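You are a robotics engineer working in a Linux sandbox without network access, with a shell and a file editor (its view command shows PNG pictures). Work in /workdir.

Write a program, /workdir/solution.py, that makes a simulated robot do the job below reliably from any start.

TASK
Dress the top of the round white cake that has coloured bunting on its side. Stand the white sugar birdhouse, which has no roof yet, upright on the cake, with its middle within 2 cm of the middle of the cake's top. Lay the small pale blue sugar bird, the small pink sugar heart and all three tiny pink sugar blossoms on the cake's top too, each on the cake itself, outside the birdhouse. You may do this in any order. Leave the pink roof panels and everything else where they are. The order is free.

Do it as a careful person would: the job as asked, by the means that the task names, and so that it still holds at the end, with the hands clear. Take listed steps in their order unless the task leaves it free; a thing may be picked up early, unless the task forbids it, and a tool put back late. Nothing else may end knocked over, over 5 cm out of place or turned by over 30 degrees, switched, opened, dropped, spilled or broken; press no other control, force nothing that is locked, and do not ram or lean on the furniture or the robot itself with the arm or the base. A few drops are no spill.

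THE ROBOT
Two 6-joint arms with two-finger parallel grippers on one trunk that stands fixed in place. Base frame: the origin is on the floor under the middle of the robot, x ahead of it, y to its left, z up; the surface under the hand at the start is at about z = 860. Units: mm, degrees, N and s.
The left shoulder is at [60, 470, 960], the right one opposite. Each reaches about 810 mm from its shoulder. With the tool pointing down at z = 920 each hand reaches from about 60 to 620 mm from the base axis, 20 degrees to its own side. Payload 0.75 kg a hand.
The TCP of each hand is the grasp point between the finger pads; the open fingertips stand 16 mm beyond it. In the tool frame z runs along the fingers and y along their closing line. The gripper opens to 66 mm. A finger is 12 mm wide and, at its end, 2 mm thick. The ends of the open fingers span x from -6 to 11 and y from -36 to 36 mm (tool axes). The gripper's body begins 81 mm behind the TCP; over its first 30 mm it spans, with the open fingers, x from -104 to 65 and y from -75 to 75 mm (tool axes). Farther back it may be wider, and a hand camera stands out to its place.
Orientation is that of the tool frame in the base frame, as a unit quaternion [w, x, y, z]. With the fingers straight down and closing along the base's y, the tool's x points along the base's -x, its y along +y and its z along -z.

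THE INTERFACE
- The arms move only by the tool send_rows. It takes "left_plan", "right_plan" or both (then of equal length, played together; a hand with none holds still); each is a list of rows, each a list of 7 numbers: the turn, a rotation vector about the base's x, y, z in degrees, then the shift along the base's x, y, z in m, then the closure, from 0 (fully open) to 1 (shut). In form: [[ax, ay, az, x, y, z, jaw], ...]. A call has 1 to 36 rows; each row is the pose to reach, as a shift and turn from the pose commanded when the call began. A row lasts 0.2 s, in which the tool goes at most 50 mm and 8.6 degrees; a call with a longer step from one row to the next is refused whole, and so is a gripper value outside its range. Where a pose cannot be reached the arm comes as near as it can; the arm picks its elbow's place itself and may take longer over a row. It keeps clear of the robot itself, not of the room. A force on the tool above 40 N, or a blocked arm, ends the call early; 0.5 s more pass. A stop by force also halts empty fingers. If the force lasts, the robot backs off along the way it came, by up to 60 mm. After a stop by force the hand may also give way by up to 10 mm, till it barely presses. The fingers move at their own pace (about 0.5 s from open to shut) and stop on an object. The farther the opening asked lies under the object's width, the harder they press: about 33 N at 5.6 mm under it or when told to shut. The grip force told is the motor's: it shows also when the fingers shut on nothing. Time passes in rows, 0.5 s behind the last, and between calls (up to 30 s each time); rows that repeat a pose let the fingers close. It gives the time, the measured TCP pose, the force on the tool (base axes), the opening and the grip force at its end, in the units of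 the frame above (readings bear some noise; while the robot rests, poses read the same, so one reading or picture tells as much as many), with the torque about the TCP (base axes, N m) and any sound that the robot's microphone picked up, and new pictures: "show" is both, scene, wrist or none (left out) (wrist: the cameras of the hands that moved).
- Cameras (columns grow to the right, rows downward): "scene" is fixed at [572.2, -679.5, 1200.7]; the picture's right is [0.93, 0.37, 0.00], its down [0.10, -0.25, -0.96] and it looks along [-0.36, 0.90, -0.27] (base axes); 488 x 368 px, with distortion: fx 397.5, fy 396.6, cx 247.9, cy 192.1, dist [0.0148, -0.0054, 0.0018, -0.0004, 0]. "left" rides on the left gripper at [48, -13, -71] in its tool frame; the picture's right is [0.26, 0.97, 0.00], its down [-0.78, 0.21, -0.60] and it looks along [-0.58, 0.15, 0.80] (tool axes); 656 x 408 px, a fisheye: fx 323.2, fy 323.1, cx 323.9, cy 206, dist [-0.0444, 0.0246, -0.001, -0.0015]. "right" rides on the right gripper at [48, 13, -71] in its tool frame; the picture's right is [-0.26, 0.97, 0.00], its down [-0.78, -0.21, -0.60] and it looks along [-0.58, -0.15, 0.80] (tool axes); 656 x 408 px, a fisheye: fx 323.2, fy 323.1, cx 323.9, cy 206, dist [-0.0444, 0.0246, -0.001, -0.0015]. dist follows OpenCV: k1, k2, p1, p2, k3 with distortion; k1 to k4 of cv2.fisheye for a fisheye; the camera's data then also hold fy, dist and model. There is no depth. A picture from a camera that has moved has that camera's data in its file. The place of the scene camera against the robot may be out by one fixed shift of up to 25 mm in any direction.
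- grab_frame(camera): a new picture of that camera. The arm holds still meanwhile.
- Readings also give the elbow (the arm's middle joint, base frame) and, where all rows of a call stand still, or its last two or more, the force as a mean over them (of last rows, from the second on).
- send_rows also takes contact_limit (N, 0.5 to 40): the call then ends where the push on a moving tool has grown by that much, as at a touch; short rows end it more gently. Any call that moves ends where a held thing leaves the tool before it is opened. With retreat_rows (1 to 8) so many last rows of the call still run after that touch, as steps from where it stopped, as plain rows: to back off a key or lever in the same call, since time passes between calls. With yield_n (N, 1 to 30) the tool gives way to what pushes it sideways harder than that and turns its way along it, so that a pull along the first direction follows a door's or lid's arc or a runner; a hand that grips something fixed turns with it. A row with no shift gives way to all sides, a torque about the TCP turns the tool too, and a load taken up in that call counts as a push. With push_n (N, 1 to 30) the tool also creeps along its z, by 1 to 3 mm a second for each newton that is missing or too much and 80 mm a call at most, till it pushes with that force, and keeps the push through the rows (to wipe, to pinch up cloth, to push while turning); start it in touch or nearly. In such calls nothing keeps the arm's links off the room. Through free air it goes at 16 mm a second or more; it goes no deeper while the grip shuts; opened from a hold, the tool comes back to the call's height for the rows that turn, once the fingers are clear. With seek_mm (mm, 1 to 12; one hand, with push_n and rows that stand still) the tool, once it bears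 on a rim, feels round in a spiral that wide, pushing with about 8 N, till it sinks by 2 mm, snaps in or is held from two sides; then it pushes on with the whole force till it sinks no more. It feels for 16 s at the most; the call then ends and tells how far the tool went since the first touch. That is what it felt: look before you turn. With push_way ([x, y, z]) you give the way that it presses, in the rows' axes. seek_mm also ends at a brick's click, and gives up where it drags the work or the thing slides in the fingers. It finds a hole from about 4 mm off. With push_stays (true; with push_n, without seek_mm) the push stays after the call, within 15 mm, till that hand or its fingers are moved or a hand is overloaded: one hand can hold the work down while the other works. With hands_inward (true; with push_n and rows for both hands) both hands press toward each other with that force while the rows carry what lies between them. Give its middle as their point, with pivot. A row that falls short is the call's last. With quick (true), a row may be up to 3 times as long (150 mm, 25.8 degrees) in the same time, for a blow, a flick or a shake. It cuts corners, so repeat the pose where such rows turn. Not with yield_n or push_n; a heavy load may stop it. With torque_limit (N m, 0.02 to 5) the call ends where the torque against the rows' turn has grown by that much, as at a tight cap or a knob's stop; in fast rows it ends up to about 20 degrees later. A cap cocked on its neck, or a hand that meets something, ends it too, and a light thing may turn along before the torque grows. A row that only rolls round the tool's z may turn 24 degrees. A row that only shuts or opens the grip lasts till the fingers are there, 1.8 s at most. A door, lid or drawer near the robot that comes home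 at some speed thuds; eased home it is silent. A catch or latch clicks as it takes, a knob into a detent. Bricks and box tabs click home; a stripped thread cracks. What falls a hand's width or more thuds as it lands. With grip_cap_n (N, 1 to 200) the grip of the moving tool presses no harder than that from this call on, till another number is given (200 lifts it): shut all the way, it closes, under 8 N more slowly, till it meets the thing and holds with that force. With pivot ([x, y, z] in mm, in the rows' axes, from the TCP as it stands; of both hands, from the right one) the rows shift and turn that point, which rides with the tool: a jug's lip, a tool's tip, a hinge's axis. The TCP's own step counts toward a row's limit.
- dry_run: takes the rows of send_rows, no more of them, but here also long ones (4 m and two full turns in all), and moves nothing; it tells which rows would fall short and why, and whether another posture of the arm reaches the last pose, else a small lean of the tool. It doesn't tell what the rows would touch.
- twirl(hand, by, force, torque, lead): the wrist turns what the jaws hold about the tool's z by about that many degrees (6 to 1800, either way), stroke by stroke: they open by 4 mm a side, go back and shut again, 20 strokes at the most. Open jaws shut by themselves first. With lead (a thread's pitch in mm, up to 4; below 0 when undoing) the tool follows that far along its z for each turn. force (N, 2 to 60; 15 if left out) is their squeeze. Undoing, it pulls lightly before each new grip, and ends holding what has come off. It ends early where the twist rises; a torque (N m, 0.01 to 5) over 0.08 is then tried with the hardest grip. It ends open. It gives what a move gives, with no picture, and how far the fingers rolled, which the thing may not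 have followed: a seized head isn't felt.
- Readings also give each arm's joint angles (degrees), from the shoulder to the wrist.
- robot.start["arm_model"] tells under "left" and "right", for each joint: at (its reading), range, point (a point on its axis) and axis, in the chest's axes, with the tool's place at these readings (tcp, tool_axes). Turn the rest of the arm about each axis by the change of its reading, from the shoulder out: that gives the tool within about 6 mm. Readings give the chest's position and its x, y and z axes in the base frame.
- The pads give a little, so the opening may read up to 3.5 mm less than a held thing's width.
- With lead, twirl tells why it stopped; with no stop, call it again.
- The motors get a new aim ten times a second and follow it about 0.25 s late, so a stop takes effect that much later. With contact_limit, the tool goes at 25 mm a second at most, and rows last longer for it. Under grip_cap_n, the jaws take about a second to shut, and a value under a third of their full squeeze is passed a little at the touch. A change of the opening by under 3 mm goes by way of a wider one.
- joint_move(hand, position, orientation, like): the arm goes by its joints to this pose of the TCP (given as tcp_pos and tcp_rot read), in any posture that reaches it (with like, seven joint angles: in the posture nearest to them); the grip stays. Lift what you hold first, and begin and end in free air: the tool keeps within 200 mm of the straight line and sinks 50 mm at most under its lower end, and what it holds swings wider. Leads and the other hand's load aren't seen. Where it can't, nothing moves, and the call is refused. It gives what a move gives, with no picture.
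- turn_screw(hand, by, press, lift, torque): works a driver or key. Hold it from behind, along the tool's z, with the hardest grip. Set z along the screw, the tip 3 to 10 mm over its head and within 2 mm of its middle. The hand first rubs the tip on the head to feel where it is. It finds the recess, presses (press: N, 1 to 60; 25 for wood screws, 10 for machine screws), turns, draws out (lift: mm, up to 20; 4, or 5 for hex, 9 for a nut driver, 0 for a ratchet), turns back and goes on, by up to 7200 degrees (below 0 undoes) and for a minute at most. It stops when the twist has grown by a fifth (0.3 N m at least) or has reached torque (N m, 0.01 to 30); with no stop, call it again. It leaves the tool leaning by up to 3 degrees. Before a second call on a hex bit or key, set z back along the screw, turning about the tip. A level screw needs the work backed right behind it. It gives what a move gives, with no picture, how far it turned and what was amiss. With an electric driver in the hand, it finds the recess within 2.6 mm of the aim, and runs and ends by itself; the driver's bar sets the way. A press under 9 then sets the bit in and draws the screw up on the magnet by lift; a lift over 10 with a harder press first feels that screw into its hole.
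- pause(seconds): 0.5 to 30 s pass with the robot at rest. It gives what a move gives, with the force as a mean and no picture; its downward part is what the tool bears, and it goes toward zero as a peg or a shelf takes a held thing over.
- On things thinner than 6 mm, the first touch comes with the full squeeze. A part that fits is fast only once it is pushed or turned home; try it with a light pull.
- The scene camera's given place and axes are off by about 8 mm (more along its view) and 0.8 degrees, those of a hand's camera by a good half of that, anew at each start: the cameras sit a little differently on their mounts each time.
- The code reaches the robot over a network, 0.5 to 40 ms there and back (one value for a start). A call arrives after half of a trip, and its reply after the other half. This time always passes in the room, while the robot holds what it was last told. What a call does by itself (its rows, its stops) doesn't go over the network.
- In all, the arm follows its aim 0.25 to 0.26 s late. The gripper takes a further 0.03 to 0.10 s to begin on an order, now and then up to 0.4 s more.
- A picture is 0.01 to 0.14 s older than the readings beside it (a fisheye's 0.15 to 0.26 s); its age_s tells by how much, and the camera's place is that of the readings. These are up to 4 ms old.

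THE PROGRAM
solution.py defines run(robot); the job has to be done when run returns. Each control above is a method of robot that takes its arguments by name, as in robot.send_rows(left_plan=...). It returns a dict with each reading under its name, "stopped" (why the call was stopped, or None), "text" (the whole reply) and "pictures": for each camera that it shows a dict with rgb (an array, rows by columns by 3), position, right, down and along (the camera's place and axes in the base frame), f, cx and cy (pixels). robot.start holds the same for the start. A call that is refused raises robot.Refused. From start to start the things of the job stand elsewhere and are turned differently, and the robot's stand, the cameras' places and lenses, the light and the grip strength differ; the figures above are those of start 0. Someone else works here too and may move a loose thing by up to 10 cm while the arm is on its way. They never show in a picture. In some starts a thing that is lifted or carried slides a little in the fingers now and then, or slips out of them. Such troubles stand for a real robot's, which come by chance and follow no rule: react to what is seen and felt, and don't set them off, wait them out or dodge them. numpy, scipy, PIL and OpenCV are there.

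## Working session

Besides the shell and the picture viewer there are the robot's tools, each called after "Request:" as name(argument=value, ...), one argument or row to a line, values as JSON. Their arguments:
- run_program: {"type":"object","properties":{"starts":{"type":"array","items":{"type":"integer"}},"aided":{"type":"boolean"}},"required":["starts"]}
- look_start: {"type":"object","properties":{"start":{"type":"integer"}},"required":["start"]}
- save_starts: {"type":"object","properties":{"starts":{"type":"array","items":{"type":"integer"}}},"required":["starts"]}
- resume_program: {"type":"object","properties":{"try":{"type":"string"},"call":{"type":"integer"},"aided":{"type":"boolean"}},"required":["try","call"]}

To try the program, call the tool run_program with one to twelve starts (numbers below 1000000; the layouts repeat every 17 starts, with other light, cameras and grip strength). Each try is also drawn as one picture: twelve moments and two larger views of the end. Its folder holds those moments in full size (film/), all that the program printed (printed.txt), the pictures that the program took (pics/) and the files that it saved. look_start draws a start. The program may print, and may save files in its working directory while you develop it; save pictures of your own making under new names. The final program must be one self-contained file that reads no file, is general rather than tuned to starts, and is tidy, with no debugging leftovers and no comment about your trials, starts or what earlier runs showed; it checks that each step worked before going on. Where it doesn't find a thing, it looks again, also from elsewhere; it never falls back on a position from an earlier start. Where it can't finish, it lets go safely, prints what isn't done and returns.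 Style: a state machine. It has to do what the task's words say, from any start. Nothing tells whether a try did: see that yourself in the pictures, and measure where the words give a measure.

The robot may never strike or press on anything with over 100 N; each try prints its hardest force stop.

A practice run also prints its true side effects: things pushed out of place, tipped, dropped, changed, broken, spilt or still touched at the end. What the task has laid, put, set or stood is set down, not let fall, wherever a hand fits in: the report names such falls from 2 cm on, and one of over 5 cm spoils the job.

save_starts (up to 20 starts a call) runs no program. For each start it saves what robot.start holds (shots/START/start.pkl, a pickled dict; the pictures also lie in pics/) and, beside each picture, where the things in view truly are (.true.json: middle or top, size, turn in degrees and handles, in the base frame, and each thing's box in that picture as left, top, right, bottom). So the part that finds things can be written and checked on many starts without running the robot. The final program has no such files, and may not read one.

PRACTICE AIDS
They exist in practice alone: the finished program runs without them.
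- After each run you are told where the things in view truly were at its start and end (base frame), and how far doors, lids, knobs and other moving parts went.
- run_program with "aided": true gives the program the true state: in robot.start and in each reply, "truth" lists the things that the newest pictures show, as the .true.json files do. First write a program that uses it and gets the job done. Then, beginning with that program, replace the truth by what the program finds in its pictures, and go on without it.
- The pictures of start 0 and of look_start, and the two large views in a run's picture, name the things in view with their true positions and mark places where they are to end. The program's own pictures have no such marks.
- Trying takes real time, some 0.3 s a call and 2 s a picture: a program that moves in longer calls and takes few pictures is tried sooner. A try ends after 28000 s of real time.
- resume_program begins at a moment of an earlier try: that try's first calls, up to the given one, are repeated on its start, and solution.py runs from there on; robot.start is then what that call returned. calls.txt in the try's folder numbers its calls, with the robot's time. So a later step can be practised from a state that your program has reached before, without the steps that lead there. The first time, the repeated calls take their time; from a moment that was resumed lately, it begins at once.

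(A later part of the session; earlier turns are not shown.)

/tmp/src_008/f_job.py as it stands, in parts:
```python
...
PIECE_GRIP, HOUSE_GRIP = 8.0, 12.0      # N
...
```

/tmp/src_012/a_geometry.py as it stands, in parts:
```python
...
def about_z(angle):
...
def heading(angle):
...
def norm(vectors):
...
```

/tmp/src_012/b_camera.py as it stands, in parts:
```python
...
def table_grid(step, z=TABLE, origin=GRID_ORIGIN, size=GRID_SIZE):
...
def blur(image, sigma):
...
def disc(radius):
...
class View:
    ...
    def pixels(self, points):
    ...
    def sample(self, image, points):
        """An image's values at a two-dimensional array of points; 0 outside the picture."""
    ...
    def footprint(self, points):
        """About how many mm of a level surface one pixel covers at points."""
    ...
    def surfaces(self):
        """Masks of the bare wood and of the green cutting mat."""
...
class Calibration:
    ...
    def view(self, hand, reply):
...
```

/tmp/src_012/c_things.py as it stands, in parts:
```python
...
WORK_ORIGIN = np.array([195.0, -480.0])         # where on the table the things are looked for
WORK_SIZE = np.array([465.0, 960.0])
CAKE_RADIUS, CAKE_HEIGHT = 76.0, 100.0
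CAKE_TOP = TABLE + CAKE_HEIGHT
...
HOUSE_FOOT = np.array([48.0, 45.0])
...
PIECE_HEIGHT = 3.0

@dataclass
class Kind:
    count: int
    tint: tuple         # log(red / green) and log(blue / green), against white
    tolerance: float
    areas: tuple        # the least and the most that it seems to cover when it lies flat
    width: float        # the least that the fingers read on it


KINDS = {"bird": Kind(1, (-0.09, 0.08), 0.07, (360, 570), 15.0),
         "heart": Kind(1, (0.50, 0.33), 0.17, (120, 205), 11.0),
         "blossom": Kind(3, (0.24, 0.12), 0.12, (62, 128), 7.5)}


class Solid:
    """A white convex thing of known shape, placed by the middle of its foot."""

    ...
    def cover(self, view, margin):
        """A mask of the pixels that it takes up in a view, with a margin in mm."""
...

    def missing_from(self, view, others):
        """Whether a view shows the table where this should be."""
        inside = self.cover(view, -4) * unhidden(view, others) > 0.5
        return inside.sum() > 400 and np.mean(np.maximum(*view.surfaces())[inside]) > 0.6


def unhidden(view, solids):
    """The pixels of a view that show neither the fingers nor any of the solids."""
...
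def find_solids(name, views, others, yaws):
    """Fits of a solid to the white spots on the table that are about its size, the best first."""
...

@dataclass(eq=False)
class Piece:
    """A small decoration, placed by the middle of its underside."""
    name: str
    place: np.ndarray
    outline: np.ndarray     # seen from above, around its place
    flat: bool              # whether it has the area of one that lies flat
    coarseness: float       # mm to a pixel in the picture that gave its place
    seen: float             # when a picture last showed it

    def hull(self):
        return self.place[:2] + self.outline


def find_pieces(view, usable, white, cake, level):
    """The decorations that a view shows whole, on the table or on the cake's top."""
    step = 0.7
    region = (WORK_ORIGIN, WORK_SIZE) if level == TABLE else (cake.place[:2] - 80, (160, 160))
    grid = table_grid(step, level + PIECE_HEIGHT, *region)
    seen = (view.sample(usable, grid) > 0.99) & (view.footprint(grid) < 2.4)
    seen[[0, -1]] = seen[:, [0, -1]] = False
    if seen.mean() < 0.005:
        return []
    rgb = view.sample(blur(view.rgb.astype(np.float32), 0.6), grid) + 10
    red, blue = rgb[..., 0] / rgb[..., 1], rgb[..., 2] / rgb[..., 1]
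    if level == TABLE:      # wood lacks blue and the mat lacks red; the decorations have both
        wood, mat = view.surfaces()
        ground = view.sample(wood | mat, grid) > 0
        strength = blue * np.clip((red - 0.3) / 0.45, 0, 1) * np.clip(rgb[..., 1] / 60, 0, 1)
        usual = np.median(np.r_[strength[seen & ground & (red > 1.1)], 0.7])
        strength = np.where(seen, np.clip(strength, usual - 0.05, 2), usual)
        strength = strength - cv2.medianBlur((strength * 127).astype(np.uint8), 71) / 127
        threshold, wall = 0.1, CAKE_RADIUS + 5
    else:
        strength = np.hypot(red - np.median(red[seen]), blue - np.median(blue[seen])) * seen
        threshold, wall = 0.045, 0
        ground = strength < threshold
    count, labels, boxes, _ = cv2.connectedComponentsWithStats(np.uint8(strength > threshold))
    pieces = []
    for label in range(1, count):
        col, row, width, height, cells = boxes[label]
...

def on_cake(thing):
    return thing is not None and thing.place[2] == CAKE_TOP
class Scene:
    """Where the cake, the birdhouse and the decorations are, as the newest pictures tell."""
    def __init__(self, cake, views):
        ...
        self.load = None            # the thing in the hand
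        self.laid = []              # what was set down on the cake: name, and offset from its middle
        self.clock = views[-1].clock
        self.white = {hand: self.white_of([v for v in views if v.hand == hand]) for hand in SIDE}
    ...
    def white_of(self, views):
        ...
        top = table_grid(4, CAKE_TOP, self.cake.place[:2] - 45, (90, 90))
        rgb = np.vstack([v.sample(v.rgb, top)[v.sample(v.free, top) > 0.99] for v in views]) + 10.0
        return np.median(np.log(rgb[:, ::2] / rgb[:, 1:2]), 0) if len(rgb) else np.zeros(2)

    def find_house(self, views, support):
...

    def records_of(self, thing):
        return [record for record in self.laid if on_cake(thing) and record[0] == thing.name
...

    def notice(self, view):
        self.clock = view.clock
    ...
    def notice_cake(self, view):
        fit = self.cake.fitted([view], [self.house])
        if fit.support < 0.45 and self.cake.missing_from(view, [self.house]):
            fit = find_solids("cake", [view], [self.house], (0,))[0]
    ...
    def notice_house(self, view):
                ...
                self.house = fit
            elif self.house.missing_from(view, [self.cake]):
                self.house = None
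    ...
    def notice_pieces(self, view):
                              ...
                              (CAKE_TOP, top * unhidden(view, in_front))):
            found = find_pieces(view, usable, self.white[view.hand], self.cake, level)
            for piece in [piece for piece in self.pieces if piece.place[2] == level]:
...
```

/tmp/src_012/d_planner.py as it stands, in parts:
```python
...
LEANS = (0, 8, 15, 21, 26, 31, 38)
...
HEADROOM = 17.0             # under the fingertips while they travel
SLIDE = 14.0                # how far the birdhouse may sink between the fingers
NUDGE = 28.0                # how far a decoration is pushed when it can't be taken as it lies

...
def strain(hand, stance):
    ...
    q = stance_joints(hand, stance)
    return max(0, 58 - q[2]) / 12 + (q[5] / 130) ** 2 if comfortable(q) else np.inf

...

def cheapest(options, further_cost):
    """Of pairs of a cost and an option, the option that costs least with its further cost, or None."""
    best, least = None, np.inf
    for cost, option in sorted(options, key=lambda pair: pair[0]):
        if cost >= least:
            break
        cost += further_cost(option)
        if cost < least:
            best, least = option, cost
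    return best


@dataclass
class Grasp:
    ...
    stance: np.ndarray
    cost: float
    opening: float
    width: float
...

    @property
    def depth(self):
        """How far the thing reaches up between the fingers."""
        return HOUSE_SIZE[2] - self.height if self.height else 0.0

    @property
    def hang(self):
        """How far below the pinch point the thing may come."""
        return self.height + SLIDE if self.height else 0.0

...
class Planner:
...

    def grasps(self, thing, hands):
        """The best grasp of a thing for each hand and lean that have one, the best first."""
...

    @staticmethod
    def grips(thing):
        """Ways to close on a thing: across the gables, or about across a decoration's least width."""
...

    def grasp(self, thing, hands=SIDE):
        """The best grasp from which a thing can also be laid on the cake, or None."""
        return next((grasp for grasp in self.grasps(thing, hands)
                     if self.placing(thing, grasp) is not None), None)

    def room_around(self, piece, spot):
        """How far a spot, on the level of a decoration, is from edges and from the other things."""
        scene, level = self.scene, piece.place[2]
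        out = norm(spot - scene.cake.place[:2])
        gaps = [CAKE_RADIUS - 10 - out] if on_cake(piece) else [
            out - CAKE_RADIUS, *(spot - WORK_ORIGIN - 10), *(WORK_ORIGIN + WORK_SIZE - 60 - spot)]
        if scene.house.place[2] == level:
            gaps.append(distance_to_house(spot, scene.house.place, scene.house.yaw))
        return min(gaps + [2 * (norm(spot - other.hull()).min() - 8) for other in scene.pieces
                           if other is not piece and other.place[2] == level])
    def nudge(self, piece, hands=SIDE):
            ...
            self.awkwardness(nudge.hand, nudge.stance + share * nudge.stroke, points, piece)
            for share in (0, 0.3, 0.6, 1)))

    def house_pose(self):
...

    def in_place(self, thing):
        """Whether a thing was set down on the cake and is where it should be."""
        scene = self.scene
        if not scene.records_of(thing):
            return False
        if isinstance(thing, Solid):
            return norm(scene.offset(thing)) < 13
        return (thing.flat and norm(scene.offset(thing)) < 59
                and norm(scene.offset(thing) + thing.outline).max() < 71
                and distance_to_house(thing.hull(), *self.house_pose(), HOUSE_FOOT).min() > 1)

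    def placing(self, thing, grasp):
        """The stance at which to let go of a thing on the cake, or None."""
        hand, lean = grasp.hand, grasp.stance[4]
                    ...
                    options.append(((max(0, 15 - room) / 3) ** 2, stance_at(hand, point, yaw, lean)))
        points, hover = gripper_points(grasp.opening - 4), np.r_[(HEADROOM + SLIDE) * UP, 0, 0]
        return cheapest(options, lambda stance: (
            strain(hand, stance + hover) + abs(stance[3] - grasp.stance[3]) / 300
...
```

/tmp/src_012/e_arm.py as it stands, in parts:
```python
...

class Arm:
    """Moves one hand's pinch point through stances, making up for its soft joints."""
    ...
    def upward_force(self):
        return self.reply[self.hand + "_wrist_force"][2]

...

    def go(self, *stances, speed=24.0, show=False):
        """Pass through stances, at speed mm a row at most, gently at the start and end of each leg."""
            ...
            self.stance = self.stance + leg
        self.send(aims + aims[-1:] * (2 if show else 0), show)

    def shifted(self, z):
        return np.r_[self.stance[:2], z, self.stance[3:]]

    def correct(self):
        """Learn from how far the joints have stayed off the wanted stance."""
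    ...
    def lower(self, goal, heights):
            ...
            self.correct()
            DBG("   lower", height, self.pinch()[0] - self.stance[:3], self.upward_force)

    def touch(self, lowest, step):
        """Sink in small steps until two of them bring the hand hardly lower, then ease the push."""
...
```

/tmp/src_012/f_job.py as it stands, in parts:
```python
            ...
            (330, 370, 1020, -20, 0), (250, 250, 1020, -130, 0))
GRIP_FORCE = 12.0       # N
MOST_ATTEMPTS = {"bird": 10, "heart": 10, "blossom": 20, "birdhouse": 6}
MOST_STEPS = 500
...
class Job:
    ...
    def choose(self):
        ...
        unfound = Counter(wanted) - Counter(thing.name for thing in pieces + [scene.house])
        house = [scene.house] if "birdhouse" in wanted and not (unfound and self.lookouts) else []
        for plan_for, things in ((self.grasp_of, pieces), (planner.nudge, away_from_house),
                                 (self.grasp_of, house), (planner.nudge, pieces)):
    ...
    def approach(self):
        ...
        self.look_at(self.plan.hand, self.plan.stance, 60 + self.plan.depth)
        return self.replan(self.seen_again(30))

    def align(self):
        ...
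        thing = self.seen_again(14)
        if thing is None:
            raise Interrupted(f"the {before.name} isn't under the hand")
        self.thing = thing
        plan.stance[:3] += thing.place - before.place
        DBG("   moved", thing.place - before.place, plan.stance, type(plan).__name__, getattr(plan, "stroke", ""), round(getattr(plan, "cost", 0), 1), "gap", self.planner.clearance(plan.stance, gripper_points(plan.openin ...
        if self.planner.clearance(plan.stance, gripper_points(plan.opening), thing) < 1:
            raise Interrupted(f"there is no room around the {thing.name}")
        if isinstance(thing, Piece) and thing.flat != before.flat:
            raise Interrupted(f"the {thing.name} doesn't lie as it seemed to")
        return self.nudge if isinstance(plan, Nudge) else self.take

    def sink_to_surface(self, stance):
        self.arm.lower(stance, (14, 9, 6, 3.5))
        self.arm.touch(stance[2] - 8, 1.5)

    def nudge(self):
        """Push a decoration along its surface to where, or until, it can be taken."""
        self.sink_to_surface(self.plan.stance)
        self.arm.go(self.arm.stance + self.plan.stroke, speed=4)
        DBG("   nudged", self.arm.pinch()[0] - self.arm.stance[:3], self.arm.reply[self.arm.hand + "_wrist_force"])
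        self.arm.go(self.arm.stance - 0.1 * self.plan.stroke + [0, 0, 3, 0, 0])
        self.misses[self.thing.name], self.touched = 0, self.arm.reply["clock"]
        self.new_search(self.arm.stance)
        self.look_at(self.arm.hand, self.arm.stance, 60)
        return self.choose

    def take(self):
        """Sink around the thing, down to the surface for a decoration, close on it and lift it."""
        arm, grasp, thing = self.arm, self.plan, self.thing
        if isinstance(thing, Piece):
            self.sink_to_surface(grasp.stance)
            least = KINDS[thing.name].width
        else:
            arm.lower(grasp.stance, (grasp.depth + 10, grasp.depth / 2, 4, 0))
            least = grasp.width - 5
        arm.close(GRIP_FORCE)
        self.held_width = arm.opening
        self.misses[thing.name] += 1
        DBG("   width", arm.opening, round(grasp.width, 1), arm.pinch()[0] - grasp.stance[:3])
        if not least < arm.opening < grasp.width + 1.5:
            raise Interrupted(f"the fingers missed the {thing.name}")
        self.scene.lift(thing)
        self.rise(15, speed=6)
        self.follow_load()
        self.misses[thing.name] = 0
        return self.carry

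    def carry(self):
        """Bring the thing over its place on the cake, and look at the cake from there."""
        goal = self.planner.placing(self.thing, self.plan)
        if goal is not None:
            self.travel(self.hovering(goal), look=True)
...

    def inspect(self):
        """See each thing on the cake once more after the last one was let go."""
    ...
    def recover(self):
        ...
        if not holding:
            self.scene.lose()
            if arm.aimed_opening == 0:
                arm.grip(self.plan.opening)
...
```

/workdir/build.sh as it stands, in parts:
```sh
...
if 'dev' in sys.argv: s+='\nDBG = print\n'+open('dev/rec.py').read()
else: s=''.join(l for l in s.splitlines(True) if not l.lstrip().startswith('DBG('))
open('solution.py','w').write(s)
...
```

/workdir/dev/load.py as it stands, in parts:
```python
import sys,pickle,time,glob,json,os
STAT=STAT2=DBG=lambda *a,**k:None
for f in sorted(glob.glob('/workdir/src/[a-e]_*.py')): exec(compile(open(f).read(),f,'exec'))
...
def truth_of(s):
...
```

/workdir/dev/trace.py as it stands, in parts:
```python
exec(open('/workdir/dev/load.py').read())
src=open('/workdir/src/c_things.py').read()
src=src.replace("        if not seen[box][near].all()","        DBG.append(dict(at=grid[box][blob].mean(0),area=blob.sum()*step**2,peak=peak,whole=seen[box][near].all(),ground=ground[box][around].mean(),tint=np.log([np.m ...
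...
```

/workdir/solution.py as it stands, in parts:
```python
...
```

```bash
cd /workdir && python - <<'E'
import re
p='src/c_things.py';s=open(p).read()
a=s.index('@dataclass\nclass Kind');b=s.index('class Solid')
s=s[:a]+'''@dataclass
class Kind:
    count: int
    tint: tuple         # log(red / green) and log(blue / green), against white
    tolerance: float
    size: tuple         # its least and greatest width as it lies flat
    span: float         # the least that the fingers read on it


KINDS = {"bird": Kind(1, (-0.09, 0.08), 0.07, (18.7, 30.2), 15.0),
         "heart": Kind(1, (0.48, 0.32), 0.18, (12.5, 16.0), 11.0),
         "blossom": Kind(3, (0.24, 0.12), 0.12, (9.9, 10.8), 7.5)}


'''+s[b:]
s=s.replace('''    def missing_from(self, view, others):
        """Whether a view shows the table where this should be."""
        inside = self.cover(view, -4) * unhidden(view, others) > 0.5
        return inside.sum() > 400 and np.mean(np.maximum(*view.surfaces())[inside]) > 0.6
''','''    def missing_from(self, view, others, white):
        """Whether a view shows the coloured table where this should be."""
        inside = self.cover(view, -4) * unhidden(view, others) > 0.5
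        coloured = abs(tints(view.rgb[inside]) - white).sum(-1) > 0.33
        return inside.sum() > 400 and np.mean(np.maximum(*view.surfaces())[inside] * coloured) > 0.6


def tints(rgb):
    """log(red / green) and log(blue / green) of pixels."""
    return np.log((rgb[..., ::2] + 10.0) / (rgb[..., 1:2] + 10.0))
''')
a=s.index('@dataclass(eq=False)\nclass Piece');b=s.index('def on_cake')
s=s[:a]+'''@dataclass(eq=False)
class Piece:
    """A small decoration, placed by the middle of its underside."""
    name: str
    place: np.ndarray
    outline: np.ndarray     # seen from above, around its place
    flat: bool              # whether it has the size of one that lies flat
    coarseness: float       # mm to a pixel in the picture that gave its place
    seen: float             # when a picture last showed it
    fell: bool = False      # whether it may have fallen to where it lies

    def hull(self):
        return self.place[:2] + self.outline


class Surface:
    """The table or the cake's top as one view shows it, laid flat: what stands out on it."""

    STEP = 0.7

    def __init__(self, view, usable, cake, level):
        self.view, self.cake, self.level = view, cake, level
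        region = (WORK_ORIGIN, WORK_SIZE) if level == TABLE else (cake.place[:2] - 80, (160, 160))
        self.grid = grid = table_grid(self.STEP, level + PIECE_HEIGHT, *region)
        self.seen = seen = (view.sample(usable, grid) > 0.99) & (view.footprint(grid) < 2.4)
        seen[[0, -1]] = seen[:, [0, -1]] = False
        self.rgb = view.sample(blur(view.rgb.astype(np.float32), 0.6), grid)
        red, green, blue = cv2.split(self.rgb + 10)
        red, blue = red / green, blue / green
        if level == TABLE:      # wood lacks blue and the mat lacks red; the decorations have both
            self.ground = view.sample(np.maximum(*view.surfaces()), grid) > 0
            signal = blue * np.clip((red - 0.3) / 0.45, 0, 1) * np.clip(green / 60, 0, 1)
            usual = np.median(np.r_[signal[seen & self.ground & (red > 1.1)], 0.7])
            signal = np.where(seen, np.clip(signal, usual - 0.05, 2), usual)
            self.strength = (signal - cv2.medianBlur(np.uint8(signal * 127), 71) / 127) / 0.1
        else:
            red, blue = (ratio - np.median(np.r_[ratio[seen], 1]) for ratio in (red, blue))
            self.strength = np.hypot(red, blue) * seen / 0.045
            self.ground = self.strength < 1

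    def bare_at(self, place):
        """Whether the view shows clearly that nothing lies at a place."""
        row, col = np.int32((place - self.grid[0, 0])[:2] / self.STEP)
        box = np.s_[max(row - 7, 0):row + 8, max(col - 7, 0):col + 8]
        return (self.view.footprint(place) < 1.4 and self.seen[box].sum() == 15 * 15
                and np.mean(self.strength[box] > 0.8) < 0.1)

    def blobs(self):
        """The points and the tint of each spot that the view shows whole, with ground around it."""
        count, labels, boxes, _ = cv2.connectedComponentsWithStats(np.uint8(self.strength > 1))
        wall = CAKE_RADIUS + 5 if self.level == TABLE else 0
        for label in range(1, count):
            col, row, width, height, cells = boxes[label]
            if not 20 < cells * self.STEP ** 2 < 1400:
                continue
            box = np.s_[max(row - 9, 0):row + height + 9, max(col - 9, 0):col + width + 9]
            blob, strength, seen = labels[box] == label, self.strength[box], self.seen[box]
            peak = np.percentile(strength[blob], 80)
            blob &= strength > 0.5 * peak
            near, far = (cv2.dilate(np.uint8(blob), disc(radius)) > 0 for radius in (2, 9))
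            in_the_open = norm(self.grid[box][..., :2] - self.cake.place[:2]) > wall
            around = far & seen & (labels[box] != label)
            if seen[near & in_the_open].all() and self.ground[box][around].sum() > 0.6 * around.sum():
                core = self.rgb[box][blob & (strength > 0.85 * peak)]
                yield self.grid[box][blob][:, :2].copy(), np.median(tints(core), 0)

    def pieces(self, white):
        """The decorations: known by size and rough tint if they lie flat, else by their very tint."""
        ways = np.array([heading(angle) for angle in range(0, 180, 10)])
        for points, tint in self.blobs():
            place = np.r_[points.mean(0), self.level]
            outline = cv2.convexHull(points)[:, 0] - place[:2]
            widths, coarseness = np.ptp(outline @ ways.T, axis=0), self.view.footprint(place)
            size, fits = np.array([widths.min(), widths.max()]), []
            for name, kind in KINDS.items():
                flat = (abs(size - kind.size) < 0.1 * size + max(0.4, 2 * coarseness - 1.6)).all()
                off_tint = norm(tint - white - kind.tint) / kind.tolerance
                if flat and off_tint < 1.4 or off_tint < 1 and 0.5 < size[1] / kind.size[1] < 2.1:
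                    fits.append((not flat, off_tint, name))
            DBG2(self, place, size, coarseness, tint - white, fits)
            if fits:
                yield Piece(min(fits)[2], place, outline, not min(fits)[0], coarseness, self.view.clock)


'''+s[b:]
s=s.replace('''        self.laid = []              # what was set down on the cake: name, and offset from its middle
''','''        self.fallen = set()         # the names of things that left the hand high over the cake's top
''')
s=s.replace('''        rgb = np.vstack([v.sample(v.rgb, top)[v.sample(v.free, top) > 0.99] for v in views]) + 10.0
        return np.median(np.log(rgb[:, ::2] / rgb[:, 1:2]), 0) if len(rgb) else np.zeros(2)
''','''        rgb = np.vstack([v.sample(v.rgb, top)[v.sample(v.free, top) > 0.99] for v in views])
        return np.median(tints(rgb), 0) if len(rgb) else np.zeros(2)
''')
a=s.index('    def records_of');b=s.index('    def notice(self')
s=s[:a]+'''    def forget(self, thing):
        self.pieces = [piece for piece in self.pieces if piece is not thing]

    def lift(self, thing):
        self.forget(thing)
        self.fallen.discard(thing.name)
        self.load = thing

    def release(self, place, outline):
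        """Note where the load was set down; it counts once a picture has shown it there."""
        self.load.place, self.load.seen = place, -1.0
        if isinstance(self.load, Piece):
            self.pieces.append(Piece(self.load.name, place, outline, True, np.inf, -1.0))
        self.load = None

    def lose(self, height):
        """Note that the load has left the fingers at some height."""
        if self.load is self.house:
            self.house = None
        if self.load and height > CAKE_TOP + 20:
            self.fallen.add(self.load.name)
        self.load = None

'''+s[b:]
s=s.replace("self.cake.missing_from(view, [self.house])","self.cake.missing_from(view, [self.house], self.white[view.hand])")
s=s.replace("self.house.missing_from(view, [self.cake])","self.house.missing_from(view, [self.cake], self.white[view.hand])")
a=s.index('            found = find_pieces(')
s=s[:a]+'''            surface = Surface(view, usable, self.cake, level)
            known = [piece for piece in self.pieces if piece.place[2] == level]
            for new in surface.pieces(self.white[view.hand]):
                old = min(known, key=lambda piece: norm(piece.place - new.place), default=None)
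                if old and norm(old.place - new.place) < (12 if old.name == new.name else 5):
                    known.remove(old)
                    self.update(old, new, view)
                else:
                    new.fell = new.name in self.fallen
                    self.pieces.append(new)
            for piece in known:
                if surface.bare_at(piece.place):
                    self.forget(piece)
        for name, kind in KINDS.items():
            alike = [piece for piece in self.pieces if piece.name == name]
            alike.sort(key=lambda piece: (on_cake(piece) or piece.flat, piece.seen))
            for piece in alike[:-kind.count]:
                self.forget(piece)

    def update(self, old, new, view):
        """Take over a better sighting. Seen aslant, a decoration on its edge may look flat."""
        old.seen = new.seen
        if new.coarseness < max(1.2 if new.flat else 0.9, old.coarseness):
            away = view.place - new.place
            steep = norm(away[:2]) < 0.5 * away[2]
            new.flat = new.flat and (old.flat or steep or old.coarseness > 0.9)
            new.fell = old.fell
            self.pieces[self.pieces.index(old)] = new
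'''
open(p,'w').write(s)

p='src/d_planner.py';s=open(p).read()
s=s.replace('''SLIDE = 14.0                # how far the birdhouse may sink between the fingers
''','''HOUSE_HANG = 82.0           # how far the birdhouse may slide below them and still be held
''')
s=s.replace("return max(0, 58 - q[2]) / 12 + ","return (max(0, 58 - q[2]) / 10) ** 2 + ")
s=s.replace("return self.height + SLIDE if self.height else 0.0","return HOUSE_HANG if self.height else 0.0")
a=s.index('def cheapest');b=s.index('@dataclass\nclass Grasp')
s=s[:a]+'''def cheapest(options, further_cost):
    """Of pairs of a cost and an option, the pair that costs least once a further cost is added."""
    least, best = np.inf, None
    for cost, option in sorted(options, key=lambda pair: pair[0]):
        if cost >= least:
            break
        cost += further_cost(option)
        if cost < least:
            least, best = cost, option
    return least, best


'''+s[b:]
s=s.replace("    cost: float\n    opening","    opening")
a=s.index('    def grasps(self');b=s.index('    @staticmethod\n    def grips')
s=s[:a]+'''    def grasp(self, thing, hands=SIDE):
        """The best way to take a thing so that it can also be laid on the cake, or None."""
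        best = {}
        for yaw, point, misfit, opening, width, outline in self.grips(thing):
            points = gripper_points(opening)
            for hand, lean in itertools.product(hands, LEANS):
                stance = stance_at(hand, point, yaw, lean)
                cost = misfit + (lean / 20) ** 2 + self.awkwardness(hand, stance, points, thing)
                if cost < best.get((hand, lean), [np.inf])[0]:
                    best[hand, lean] = cost, Grasp(hand, stance, opening, width, outline,
                                                   point[2] - thing.place[2])
        return cheapest(best.values(), lambda grasp: max(0, self.placing(thing, grasp)[0] - 1.5))[1]

'''+s[b:]
a=s.index('    def grasp(self, thing, hands=SIDE):\n        """The best grasp from');b=s.index('    def room_around')
s=s[:a]+s[b:]
s=s.replace("for share in (0, 0.3, 0.6, 1)))\n","for share in (0, 0.3, 0.6, 1)))[1]\n")
a=s.index('    def in_place');b=s.index('    def placing')
s=s[:a]+'''    def in_place(self, thing):
        """Whether a thing was set down on the cake and is where it should be."""
        offset = self.scene.offset(thing)
        if isinstance(thing, Solid):
            return on_cake(thing) and thing.name not in self.scene.fallen and norm(offset) < 13
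        return (on_cake(thing) and thing.flat and not thing.fell
                and norm(offset + thing.outline).max() < 71
                and distance_to_house(thing.hull(), *self.house_pose(), HOUSE_FOOT).min() > 1)

'''+s[b:]
s=s.replace('"""The stance at which to let go of a thing on the cake, or None."""','"""The cost of letting go of a thing on the cake and the stance for it, or None."""')
s=s.replace('''        points, hover = gripper_points(grasp.opening - 4), np.r_[(HEADROOM + SLIDE) * UP, 0, 0]
''','''        points = gripper_points(grasp.opening - 4)
        hover = np.r_[(HEADROOM + grasp.hang - grasp.height) * UP, 0, 0]
''')
open(p,'w').write(s)

p='src/e_arm.py';s=open(p).read()
s=s.replace("def go(self, *stances, speed=24.0, show=False):","def go(self, *stances, speed=24.0, show=False, **options):")
s=s.replace("self.send(aims + aims[-1:] * (2 if show else 0), show)","self.send(aims + aims[-1:] * (2 if show else 0), show, **options)")
s=s.replace('''    def shifted(self, z):
        return np.r_[self.stance[:2], z, self.stance[3:]]

''','')
a=s.index('    def touch(')
s=s[:a]+'''    def touch(self, surface, force):
        """Creep down until the hand bears on something, at or over the height surface."""
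        height, pauses = self.pinch()[0][2], 0
        for _ in range(12):
            rows = int(np.clip((height - surface) / force + 2, 2, 30)) if pauses == 0 else 4
            self.send([self.aim] * rows, **pressing(force))
            sunk, height = height - self.pinch()[0][2], self.pinch()[0][2]
            self.stance[2] -= sunk
            self.aim = self.aim_for(self.joints_at(self.stance))
            DBG("   touch", rows, round(height - surface, 1), self.pinch()[0] - self.stance[:3], self.upward_force, self.reply["clock"])
            pauses = pauses + 1 if sunk < 0.4 else 0
            if height < surface - 7:
                break
            if pauses > (0 if height < surface + 2 else 2):     # friction may hold it up for a while
                return
        raise Interrupted("no surface was felt")

    def grip(self, opening):
        self.aimed_opening = opening
        self.send([self.aim] * 3)

    def close(self, force, **options):
        """Shut the fingers with a gentle force, and wait until they have come to rest."""
        self.aimed_opening = 0.0
        for rows in (6, 2, 2, 2, 2):
            before = self.opening
            self.send([self.aim] * rows, grip_cap_n=force, **options)
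            DBG("   close", self.opening, self.reply[self.hand + "_grasp_force"], self.pinch()[0] - self.stance[:3], self.upward_force, self.reply["clock"])
            if before - self.opening < 0.4:
                break
'''
s=s.replace('''class Arm:''','''def pressing(force):
    """The options of send_rows that keep the hand bearing down with a force."""
    return {"push_n": force, "push_way": [0, 0, -1]}


class Arm:''')
s=s.replace('''    @property
    def upward_force(self):
        return self.reply[self.hand + "_wrist_force"][2]

''','').replace("self.upward_force",'self.reply[self.hand + "_wrist_force"][2]')
open(p,'w').write(s)

p='src/f_job.py';s=open(p).read()
s=s.replace("GRIP_FORCE = 12.0       # N\n","PIECE_GRIP, HOUSE_GRIP = 6.0, 12.0      # N\n")
s=s.replace('''        return self.replan(self.seen_again(30))
''','''        unrefuted = self.thing if self.thing in self.scene.pieces else None
        return self.replan(self.seen_again(30) or unrefuted)
''')
s=s.replace('''        if thing is None:
            raise Interrupted(f"the {before.name} isn't under the hand")
''','''        if thing is None:
            self.scene.forget(before)
            raise Interrupted(f"the {before.name} isn't under the hand")
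''')
s=s.replace('''round(getattr(plan, "cost", 0), 1), ''','')
s=s.replace('''        if isinstance(thing, Piece) and thing.flat != before.flat:
            raise Interrupted(f"the {thing.name} doesn't lie as it seemed to")
''','''        if isinstance(thing, Piece) and thing.flat != before.flat:
            return self.replan(thing) if self.attempts[thing.name] % 2 else self.choose
''') if False else s
a=s.index('    def sink_to_surface');b=s.index('    def inspect')
s=s[:a]+'''    def sink_to_surface(self, stance):
        self.arm.lower(stance, (14, 9, 5))
        self.arm.touch(stance[2], 3)

    def draw_back(self, height):
        """Rise from what the hand has touched, and take up a known aim again."""
        self.touched = self.arm.reply["clock"]
        self.rise(height - self.arm.stance[2])
        self.arm.jump(self.arm.stance)

    def nudge(self):
        """Push a decoration along its surface to where, or until, it can be taken."""
        arm, plan = self.arm, self.plan
        self.sink_to_surface(plan.stance)
        self.scene.forget(self.thing)
        self.misses[self.thing.name] = 0
        arm.go(arm.stance + plan.stroke, speed=4, **pressing(1))
        DBG("   nudged", arm.pinch()[0] - arm.stance[:3], arm.reply[arm.hand + "_wrist_force"])
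        arm.go(arm.stance - 0.1 * plan.stroke + [0, 0, 3, 0, 0])
        self.draw_back(plan.stance[2] + 30)
        self.new_search(arm.stance)
        self.look_at(arm.hand, plan.stance + plan.stroke, 60)
        return self.choose

    def take(self):
        """Sink around the thing, down to the surface for a decoration, close on it and lift it."""
        arm, grasp, thing = self.arm, self.plan, self.thing
        if isinstance(thing, Piece):
            self.sink_to_surface(grasp.stance)
            arm.close(PIECE_GRIP, **pressing(1))
            least = KINDS[thing.name].span
        else:
            arm.lower(grasp.stance, (grasp.depth + 10, grasp.depth / 2, 4, 0))
            arm.close(HOUSE_GRIP)
            least = grasp.width - 5
        self.held_width = arm.opening
        self.misses[thing.name] += 1
        DBG("   width", arm.opening, round(grasp.width, 1), arm.pinch()[0] - grasp.stance[:3])
        if not least < arm.opening < grasp.width + 1.5:
            raise Interrupted(f"the fingers missed the {thing.name}")
        self.scene.lift(thing)
        self.rise(15, speed=6)
        self.follow_load()
        self.misses[thing.name] = 0
        return self.carry

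    def carry(self):
        """Bring the thing over its place on the cake, and look at the cake from there."""
        goal = self.planner.placing(self.thing, self.plan)[1]
        if goal is not None:
            self.travel(self.hovering(goal), look=True)
        return self.lay

    def hovering(self, goal):
        return raised(self.arm.hand, goal, goal[2] - self.plan.height + self.plan.hang + HEADROOM)

    def lay(self):
        """Lower the load until it bears and let go; put it back if the cake has no place for it."""
        arm, grasp, thing = self.arm, self.plan, self.thing
        hopeful = self.scene.house and self.attempts[thing.name] <= MOST_ATTEMPTS[thing.name]
        goal = self.planner.placing(thing, grasp)[1] if hopeful else None
        goal = grasp.stance if goal is None else goal
        DBG("   lay", goal, self.arm.opening)
        self.travel(self.hovering(goal))
        if isinstance(thing, Piece):
            arm.lower(goal, (10, 6))
            arm.touch(goal[2], 3)
        else:
            arm.lower(goal, grasp.hang - grasp.height + np.array([9, 4]))
            arm.touch(goal[2], 5)
        self.follow_load()
        place = np.r_[arm.pinch()[0][:2], round(goal[2] - grasp.height)]
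        arm.grip(min(max(grasp.opening - 4 - grasp.width, 8) + arm.opening, FULL_OPENING))
        self.scene.release(place, grasp.outline @ about_z(goal[3])[:2, :2].T)
        self.draw_back(goal[2] + grasp.depth + 25)
        return self.verify

    def verify(self):
        """Look at what was set down: a decoration from straight above, and from aside if need be."""
        self.new_search(self.thing.place)
        if isinstance(self.thing, Piece) or not on_cake(self.thing):
            self.look_at(self.arm.hand, np.r_[self.arm.stance[:4], 0], 35)
        for viewpoint in self.cake_viewpoints(self.arm.hand):
            if self.scene.clock > self.touched and self.seen_again(20):
                return self.choose
            self.look_from(*viewpoint)
        print(f"The {self.thing.name} is hard to see where it was set down.")
        return self.choose

'''+s[b:]
s=s.replace("            self.scene.lose()\n","            self.scene.lose(arm.stance[2])\n")
open(p,'w').write(s)
E
sed -i 's/^STAT=STAT2=DBG=/STAT=STAT2=DBG=DBG2=/' dev/load.py; sed -i "s/s+='\\\\nDBG = print\\\\n'/s+='\\\\nDBG = print\\\\nDBG2 = lambda *a: None\\\\n'/; s/startswith('DBG(')/startswith('DBG')/" build.sh; cat build.sh; ./build.sh dev; cat /tmp/t7.py
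```

```text
#!/bin/bash
cd /workdir
python - "$@" <<'PY'
import glob,sys
parts=[open(f).read().strip('\n') for f in sorted(glob.glob('src/*.py'))]
s='\n\n\n'.join(parts)+'\n'
for a in sys.argv[1:]:
    if a.endswith('.py'): s+=open(a).read()
if 'dev' in sys.argv: s+='\nDBG = print\nDBG2 = lambda *a: None\n'+open('dev/rec.py').read()
else: s=''.join(l for l in s.splitlines(True) if not l.lstrip().startswith('DBG'))
open('solution.py','w').write(s)
compile(s,'solution.py','exec')
print(len(s.splitlines()),'lines')
PY
1557 lines
exec(open('/workdir/dev/load.py').read())
for run in sys.argv[1:]:
    L,V,C=replay(run);V=V[:10]
    S=Scene(find_solids('cake',V,[],(0,))[0],V);P=Planner(S)
    print(run,'cake',S.cake.place[:2].round(),'house',S.house.place[:2].round(),round(S.house.support,2))
    todo=sorted(S.pieces,key=lambda p:-np.ptp(p.outline,axis=0).sum())+[S.house]
    for th in todo+todo:
        if th.place[2]>900: continue
        t=time.time();g=P.grasp(th)
        if g is None:
            n=P.nudge(th) if th is not S.house else None
            print('   NONE',th.name,th.place,n and (n.hand,n.stance,n.stroke[:2]),'t %.1f'%(time.time()-t))
            continue
        pl=P.placing(th,g)
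        if g.cost>4 or th is S.house: print('   %-8s %-5s'%(th.name,g.hand),g.stance.round(),'w %.1f cost %.1f gap %.0f'%(g.width,g.cost,P.clearance(g.stance,gripper_points(g.opening),th)),'->',(pl-np.r_[S.cake.place,0,0]).round(),'gap %.0f q2 %.0f t %.1f'%(P.clearance(pl,gripper_points(g.opening),th),stance_joints(g.hand,pl)[2],time.time()-t))
        if th is not S.house:
            th.place=pl[:3];th.outline=g.outline@about_z(pl[3])[:2,:2].T
        else: th.place=np.r_[pl[:2],CAKE_TOP];th.yaw=pl[3]
```

```bash
cd /workdir && python - <<'E'
p='src/f_job.py';s=open(p).read()
s=s.replace('''        house = [scene.house] if "birdhouse" in wanted and not (unfound and self.lookouts) else []
''','''        house_due = "birdhouse" in wanted and not (unfound and self.lookouts)
        house = [scene.house] if house_due and not planner.in_place(scene.house) else []
''')
open(p,'w').write(s)
E
cat > /tmp/st5.py <<'E'
exec(open('/workdir/dev/load.py').read())
BL=[]
def DBG2(surf,place,size,co,tint,fits): BL.append((place,size,co,tint,fits))
for run in sys.argv[1:]:
    L,V,C=replay(run);BL.clear()
    T=[(o['name'].split()[1],np.array(o['centre'])) for o in truth_of(int(run.split('start')[1])) if o['name'].split()[1] in KINDS]
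    cake=next(f for f in find_solids('cake',V[:10],[],(0,)) if f.support>0.4)
    t=time.time();S=Scene(cake,V[:10]);t=time.time()-t
    print(run,'t %.1f'%t,[(p.name[:2],int(p.flat),round(float(p.coarseness),1)) for p in S.pieces])
    for place,size,co,tint,fits in BL:
        n,c=min(T,key=lambda t:norm(t[1][:2]-place[:2]));true=n if norm(c[:2]-place[:2])<14 and place[2]==860 else None
        got=fits and min(fits)
        if (true or got) and not (got and got[2]==true and not got[0]): print('    ',true,place.round(),size.round(1),round(float(co),1),tint,got)
E
(python /tmp/st5.py 012_start{2,3,5,14,15,13} 009_start{1,4,8} > /tmp/o1 & python /tmp/st5.py 012_start{7,10,17,23,18,25} 009_start{9,11,12,16} >/tmp/o2; wait) 2>&1 | tail -5; cat /tmp/o1 /tmp/o2 | sed 's/np.float64//g;s/np.True_/T/;s/np.False_/F/' | cut -c1-150
```

```text
012_start2 t 10.3 [('bl', 1, 0.9), ('bi', 1, 1.1), ('he', 1, 1.0), ('bl', 1, 1.2), ('bl', 1, 1.0)]
     bird [494. 254. 860.] [22.9 30.3] 1.7 [-0.09  0.08] (True, (0.05223089431738392), 'bird')
012_start3 t 10.0 [('he', 1, 0.9), ('bi', 1, 0.9), ('bl', 1, 1.0), ('bl', 1, 1.0), ('bl', 1, 0.9)]
012_start5 t 12.6 [('he', 1, 1.2), ('bi', 1, 0.8), ('bl', 1, 0.8), ('bl', 1, 1.2), ('bl', 1, 0.9)]
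     None [492. 169. 860.] [10.5 12. ] 1.4 [0.25 0.1 ] (False, (0.21751191315110674), 'blossom')
     None [492. 167. 860.] [10.1 10.8] 0.8 [0.26 0.12] (False, (0.1746341363949345), 'blossom')
     None [491. 166. 860.] [10.5 11.5] 1.4 [0.24 0.1 ] (False, (0.17399147899745876), 'blossom')
012_start14 t 12.7 [('bl', 1, 1.2), ('bi', 1, 1.0), ('he', 1, 1.4), ('bl', 1, 0.9), ('bl', 1, 0.9)]
     None [ 461. -321.  860.] [ 9.8 11.1] 1.5 [0.22 0.11] (False, (0.16102194711719847), 'blossom')
     None [ 393. -114.  860.] [ 9.8 12.5] 1.6 [0.21 0.1 ] (False, (0.30525843560240745), 'blossom')
     None [ 462. -322.  860.] [ 9.8 10.9] 0.9 [0.22 0.13] (False, (0.1397409312740804), 'blossom')
     None [ 394. -112.  860.] [ 9.8 10.7] 0.9 [0.25 0.11] (False, (0.09667026387183139), 'blossom')
     None [ 393. -111.  860.] [ 9.8 10.6] 0.9 [0.23 0.12] (False, (0.09381650690578004), 'blossom')
     None [ 462. -320.  860.] [10.  11.7] 1.8 [0.18 0.08] (False, (0.5779048617581384), 'blossom')
     None [ 392. -112.  860.] [ 9.8 11.1] 1.2 [0.22 0.11] (False, (0.17693203597702178), 'blossom')
     None [ 461. -321.  860.] [ 9.6 11.1] 1.9 [0.22 0.1 ] (False, (0.26791076158644545), 'blossom')
012_start15 t 12.7 [('bi', 1, 1.2), ('he', 1, 1.1), ('bl', 1, 0.9), ('bl', 1, 1.0), ('bl', 1, 0.9)]
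012_start13 t 10.8 [('bl', 1, 0.9), ('he', 1, 1.1), ('bi', 1, 1.4), ('bl', 1, 1.0), ('bl', 1, 1.0)]
     None [ 417. -111.  860.] [10.5 12.4] 2.1 [0.24 0.06] (False, (0.5388906596278709), 'blossom')
     None [ 415. -115.  860.] [10.5 11.9] 1.5 [0.25 0.09] (False, (0.23825177964676758), 'blossom')
     None [ 416. -117.  860.] [10.5 12.6] 1.6 [0.22 0.1 ] (False, (0.24899602379684913), 'blossom')
     None [ 417. -115.  860.] [10.3 11.1] 0.9 [0.23 0.12] (False, (0.10387481871287496), 'blossom')
     None [ 416. -114.  860.] [ 9.8 10.7] 1.0 [0.24 0.12] (False, (0.05355472697570159), 'blossom')
     None [ 415. -115.  860.] [ 9.8 11.7] 1.4 [0.25 0.1 ] (False, (0.14179702267110145), 'blossom')
009_start1 t 12.8 [('he', 1, 1.0), ('bi', 1, 1.1), ('bl', 1, 1.1), ('bl', 1, 1.1), ('bl', 1, 0.9)]
009_start4 t 11.9 [('bi', 1, 1.1), ('bl', 1, 1.2), ('he', 1, 0.9), ('bl', 1, 1.0), ('bl', 1, 0.8)]
     None [ 486. -174.  860.] [10.4 12. ] 1.4 [0.23 0.11] (False, (0.12972063829610767), 'blossom')
     None [ 486. -173.  860.] [ 9.8 10.7] 0.8 [0.22 0.13] (False, (0.15219180476098185), 'blossom')
     None [ 485. -172.  860.] [10.4 11.1] 1.4 [0.24 0.1 ] (False, (0.16960076549248432), 'blossom')
009_start8 t 11.5 [('he', 1, 1.1), ('bl', 1, 1.0), ('bi', 1, 0.8), ('bl', 1, 0.9), ('bl', 1, 1.1)]
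     None [ 476. -134.  860.] [ 9.8 13. ] 2.3 [0.22 0.05] (False, (0.5758981430918866), 'blossom')
     None [ 475. -139.  860.] [10.8 12.4] 1.6 [0.21 0.09] (False, (0.3911903463262548), 'blossom')
     None [ 476. -137.  860.] [10.4 10.9] 0.9 [0.25 0.12] (False, (0.06497326566658986), 'blossom')
     None [ 475. -136.  860.] [ 9.1 10.9] 1.3 [0.24 0.1 ] (False, (0.13710680606494266), 'blossom')
     None [ 474. -137.  860.] [10.9 12.2] 1.7 [0.21 0.07] (False, (0.46328223713828637), 'blossom')
012_start7 t 10.1 [('bi', 1, 1.1), ('he', 1, 1.0), ('bl', 1, 1.1), ('bl', 1, 1.5), ('bl', 1, 0.9)]
     None [ 435. -106.  860.] [ 9.8 12.2] 2.0 [0.22 0.08] (False, (0.364343423379437), 'blossom')
     None [ 433. -110.  860.] [10.5 12.2] 1.5 [0.22 0.08] (False, (0.34631393736101557), 'blossom')
012_start10 t 22.5 [('bl', 1, 0.8), ('bi', 1, 1.0), ('he', 1, 1.0), ('bl', 1, 0.9), ('bl', 1, 0.9)]
012_start17 t 33.6 [('bl', 1, 1.0), ('he', 1, 1.1), ('bi', 1, 1.3), ('bl', 1, 1.0), ('bl', 1, 1.1)]
012_start23 t 10.7 [('bl', 1, 1.1), ('bi', 1, 1.0), ('he', 1, 0.9), ('bl', 1, 1.0), ('bl', 1, 1.1)]
     None [450. 233. 860.] [10.1 11.1] 1.1 [0.24 0.12] (False, (0.03510775084021704), 'blossom')
     None [450. 231. 860.] [10.7 12.6] 1.4 [0.25 0.11] (False, (0.09260472350190257), 'blossom')
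     None [449. 232. 860.] [10.7 12.4] 1.6 [0.24 0.1 ] (False, (0.13663533773434586), 'blossom')
012_start18 t 12.6 [('he', 1, 1.0), ('bi', 1, 1.1), ('bl', 1, 1.1), ('bl', 1, 1.1), ('bl', 1, 1.0)]
012_start25 t 13.2 [('he', 1, 1.2), ('bl', 1, 1.0), ('bi', 1, 0.9), ('bl', 1, 0.9), ('bl', 1, 1.1)]
     None [ 475. -134.  860.] [10.5 13.5] 2.3 [0.19 0.03] (False, (0.8757358877702698), 'blossom')
     None [ 522. -427.  860.] [25.9 42.5] 2.0 [-0.04  0.03] (True, (0.9906260188573864), 'bird')
     None [ 474. -138.  860.] [10.5 12. ] 1.6 [0.22 0.1 ] (False, (0.21636871075186326), 'blossom')
     None [ 524. -428.  860.] [26.6 41.8] 1.1 [-0.04  0.04] (True, (0.9086611157797336), 'bird')
     None [ 475. -137.  860.] [ 9.8 10.9] 0.9 [0.29 0.12] (False, (0.4121463757049428), 'blossom')
     None [ 474. -136.  860.] [10.5 10.9] 1.3 [0.29 0.12] (False, (0.42824341939951516), 'blossom')
     None [ 473. -137.  860.] [10.5 12.1] 1.7 [0.26 0.09] (False, (0.31779127543189467), 'blossom')
009_start9 t 11.7 [('he', 1, 1.2), ('bi', 1, 0.8), ('bl', 1, 0.9), ('bl', 1, 0.8), ('bl', 1, 1.2)]
     None [ 468. -141.  860.] [10.5 11.6] 1.5 [0.22 0.11] (False, (0.1561554333852974), 'blossom')
     None [ 469. -140.  860.] [ 9.8 10.6] 0.8 [0.25 0.13] (False, (0.14634141063439987), 'blossom')
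     None [ 468. -139.  860.] [ 9.8 11.2] 1.2 [0.25 0.12] (False, (0.07350125678449929), 'blossom')
     None [ 467. -140.  860.] [10.4 11.3] 1.6 [0.22 0.09] (False, (0.2836705847837491), 'blossom')
009_start11 t 11.7 [('he', 1, 1.0), ('bi', 1, 1.2), ('bl', 1, 1.3), ('bl', 1, 1.1), ('bl', 1, 0.9)]
     None [ 495. -108.  860.] [10.5 11.6] 1.5 [0.22 0.1 ] (False, (0.2552826345486353), 'blossom')
     None [ 495. -112.  860.] [11.  12.9] 1.8 [0.21 0.09] (False, (0.38717351821708074), 'blossom')
     None [ 496. -111.  860.] [10.5 10.9] 0.9 [0.22 0.12] (False, (0.13130342978016676), 'blossom')
     None [ 494. -111.  860.] [10.9 12.5] 1.8 [0.24 0.1 ] (False, (0.20806448251773796), 'blossom')
009_start12 t 12.8 [('bl', 1, 1.2), ('he', 1, 1.1), ('bi', 1, 0.8), ('bl', 1, 1.0), ('bl', 1, 1.1)]
     None [461. 134. 860.] [ 9.8 11.9] 1.5 [0.24 0.09] (False, (0.25502243967202354), 'blossom')
     None [462. 133. 860.] [ 9.8 10.7] 0.8 [0.25 0.13] (False, (0.12747045169869844), 'blossom')
     None [461. 132. 860.] [ 9.8 10.7] 1.2 [0.27 0.12] (False, (0.2405549456451107), 'blossom')
     None [460. 132. 860.] [10.5 11.7] 1.6 [0.25 0.1 ] (False, (0.14436744500985535), 'blossom')
     None [462. 130. 860.] [ 9.8 12.5] 2.2 [0.25 0.06] (False, (0.4852748816931031), 'blossom')
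009_start16 t 12.3 [('he', 1, 1.0), ('bi', 1, 1.1), ('bl', 1, 1.0), ('bl', 1, 1.0), ('bl', 1, 0.8)]
```

```bash
cd /workdir && ls && ls src dev && cat build.sh && ./build.sh dev && wc -l solution.py src/*.py
```

```text
build.sh
dev
pics
runs
shots
solution.py
src
start0
dev:
ba.py
exp_house.py
exp_push.py
fing.py
fitkin.py
geo.py
kin.py
lab.py
lab_head.py
load.py
rec.py
test_cal.py
trace.py

src:
a_geometry.py
b_camera.py
c_things.py
d_planner.py
e_arm.py
f_job.py
#!/bin/bash
cd /workdir
python - "$@" <<'PY'
import glob,sys
parts=[open(f).read().strip('\n') for f in sorted(glob.glob('src/*.py'))]
s='\n\n\n'.join(parts)+'\n'
for a in sys.argv[1:]:
    if a.endswith('.py'): s+=open(a).read()
if 'dev' in sys.argv: s+='\nDBG = print\nDBG2 = lambda *a: None\n'+open('dev/rec.py').read()
else: s=''.join(l for l in s.splitlines(True) if not l.lstrip().startswith('DBG'))
open('solution.py','w').write(s)
compile(s,'solution.py','exec')
print(len(s.splitlines()),'lines')
PY
1558 lines
  1558 solution.py
   128 src/a_geometry.py
   311 src/b_camera.py
   353 src/c_things.py
   248 src/d_planner.py
   127 src/e_arm.py
   362 src/f_job.py
  3087 total
```

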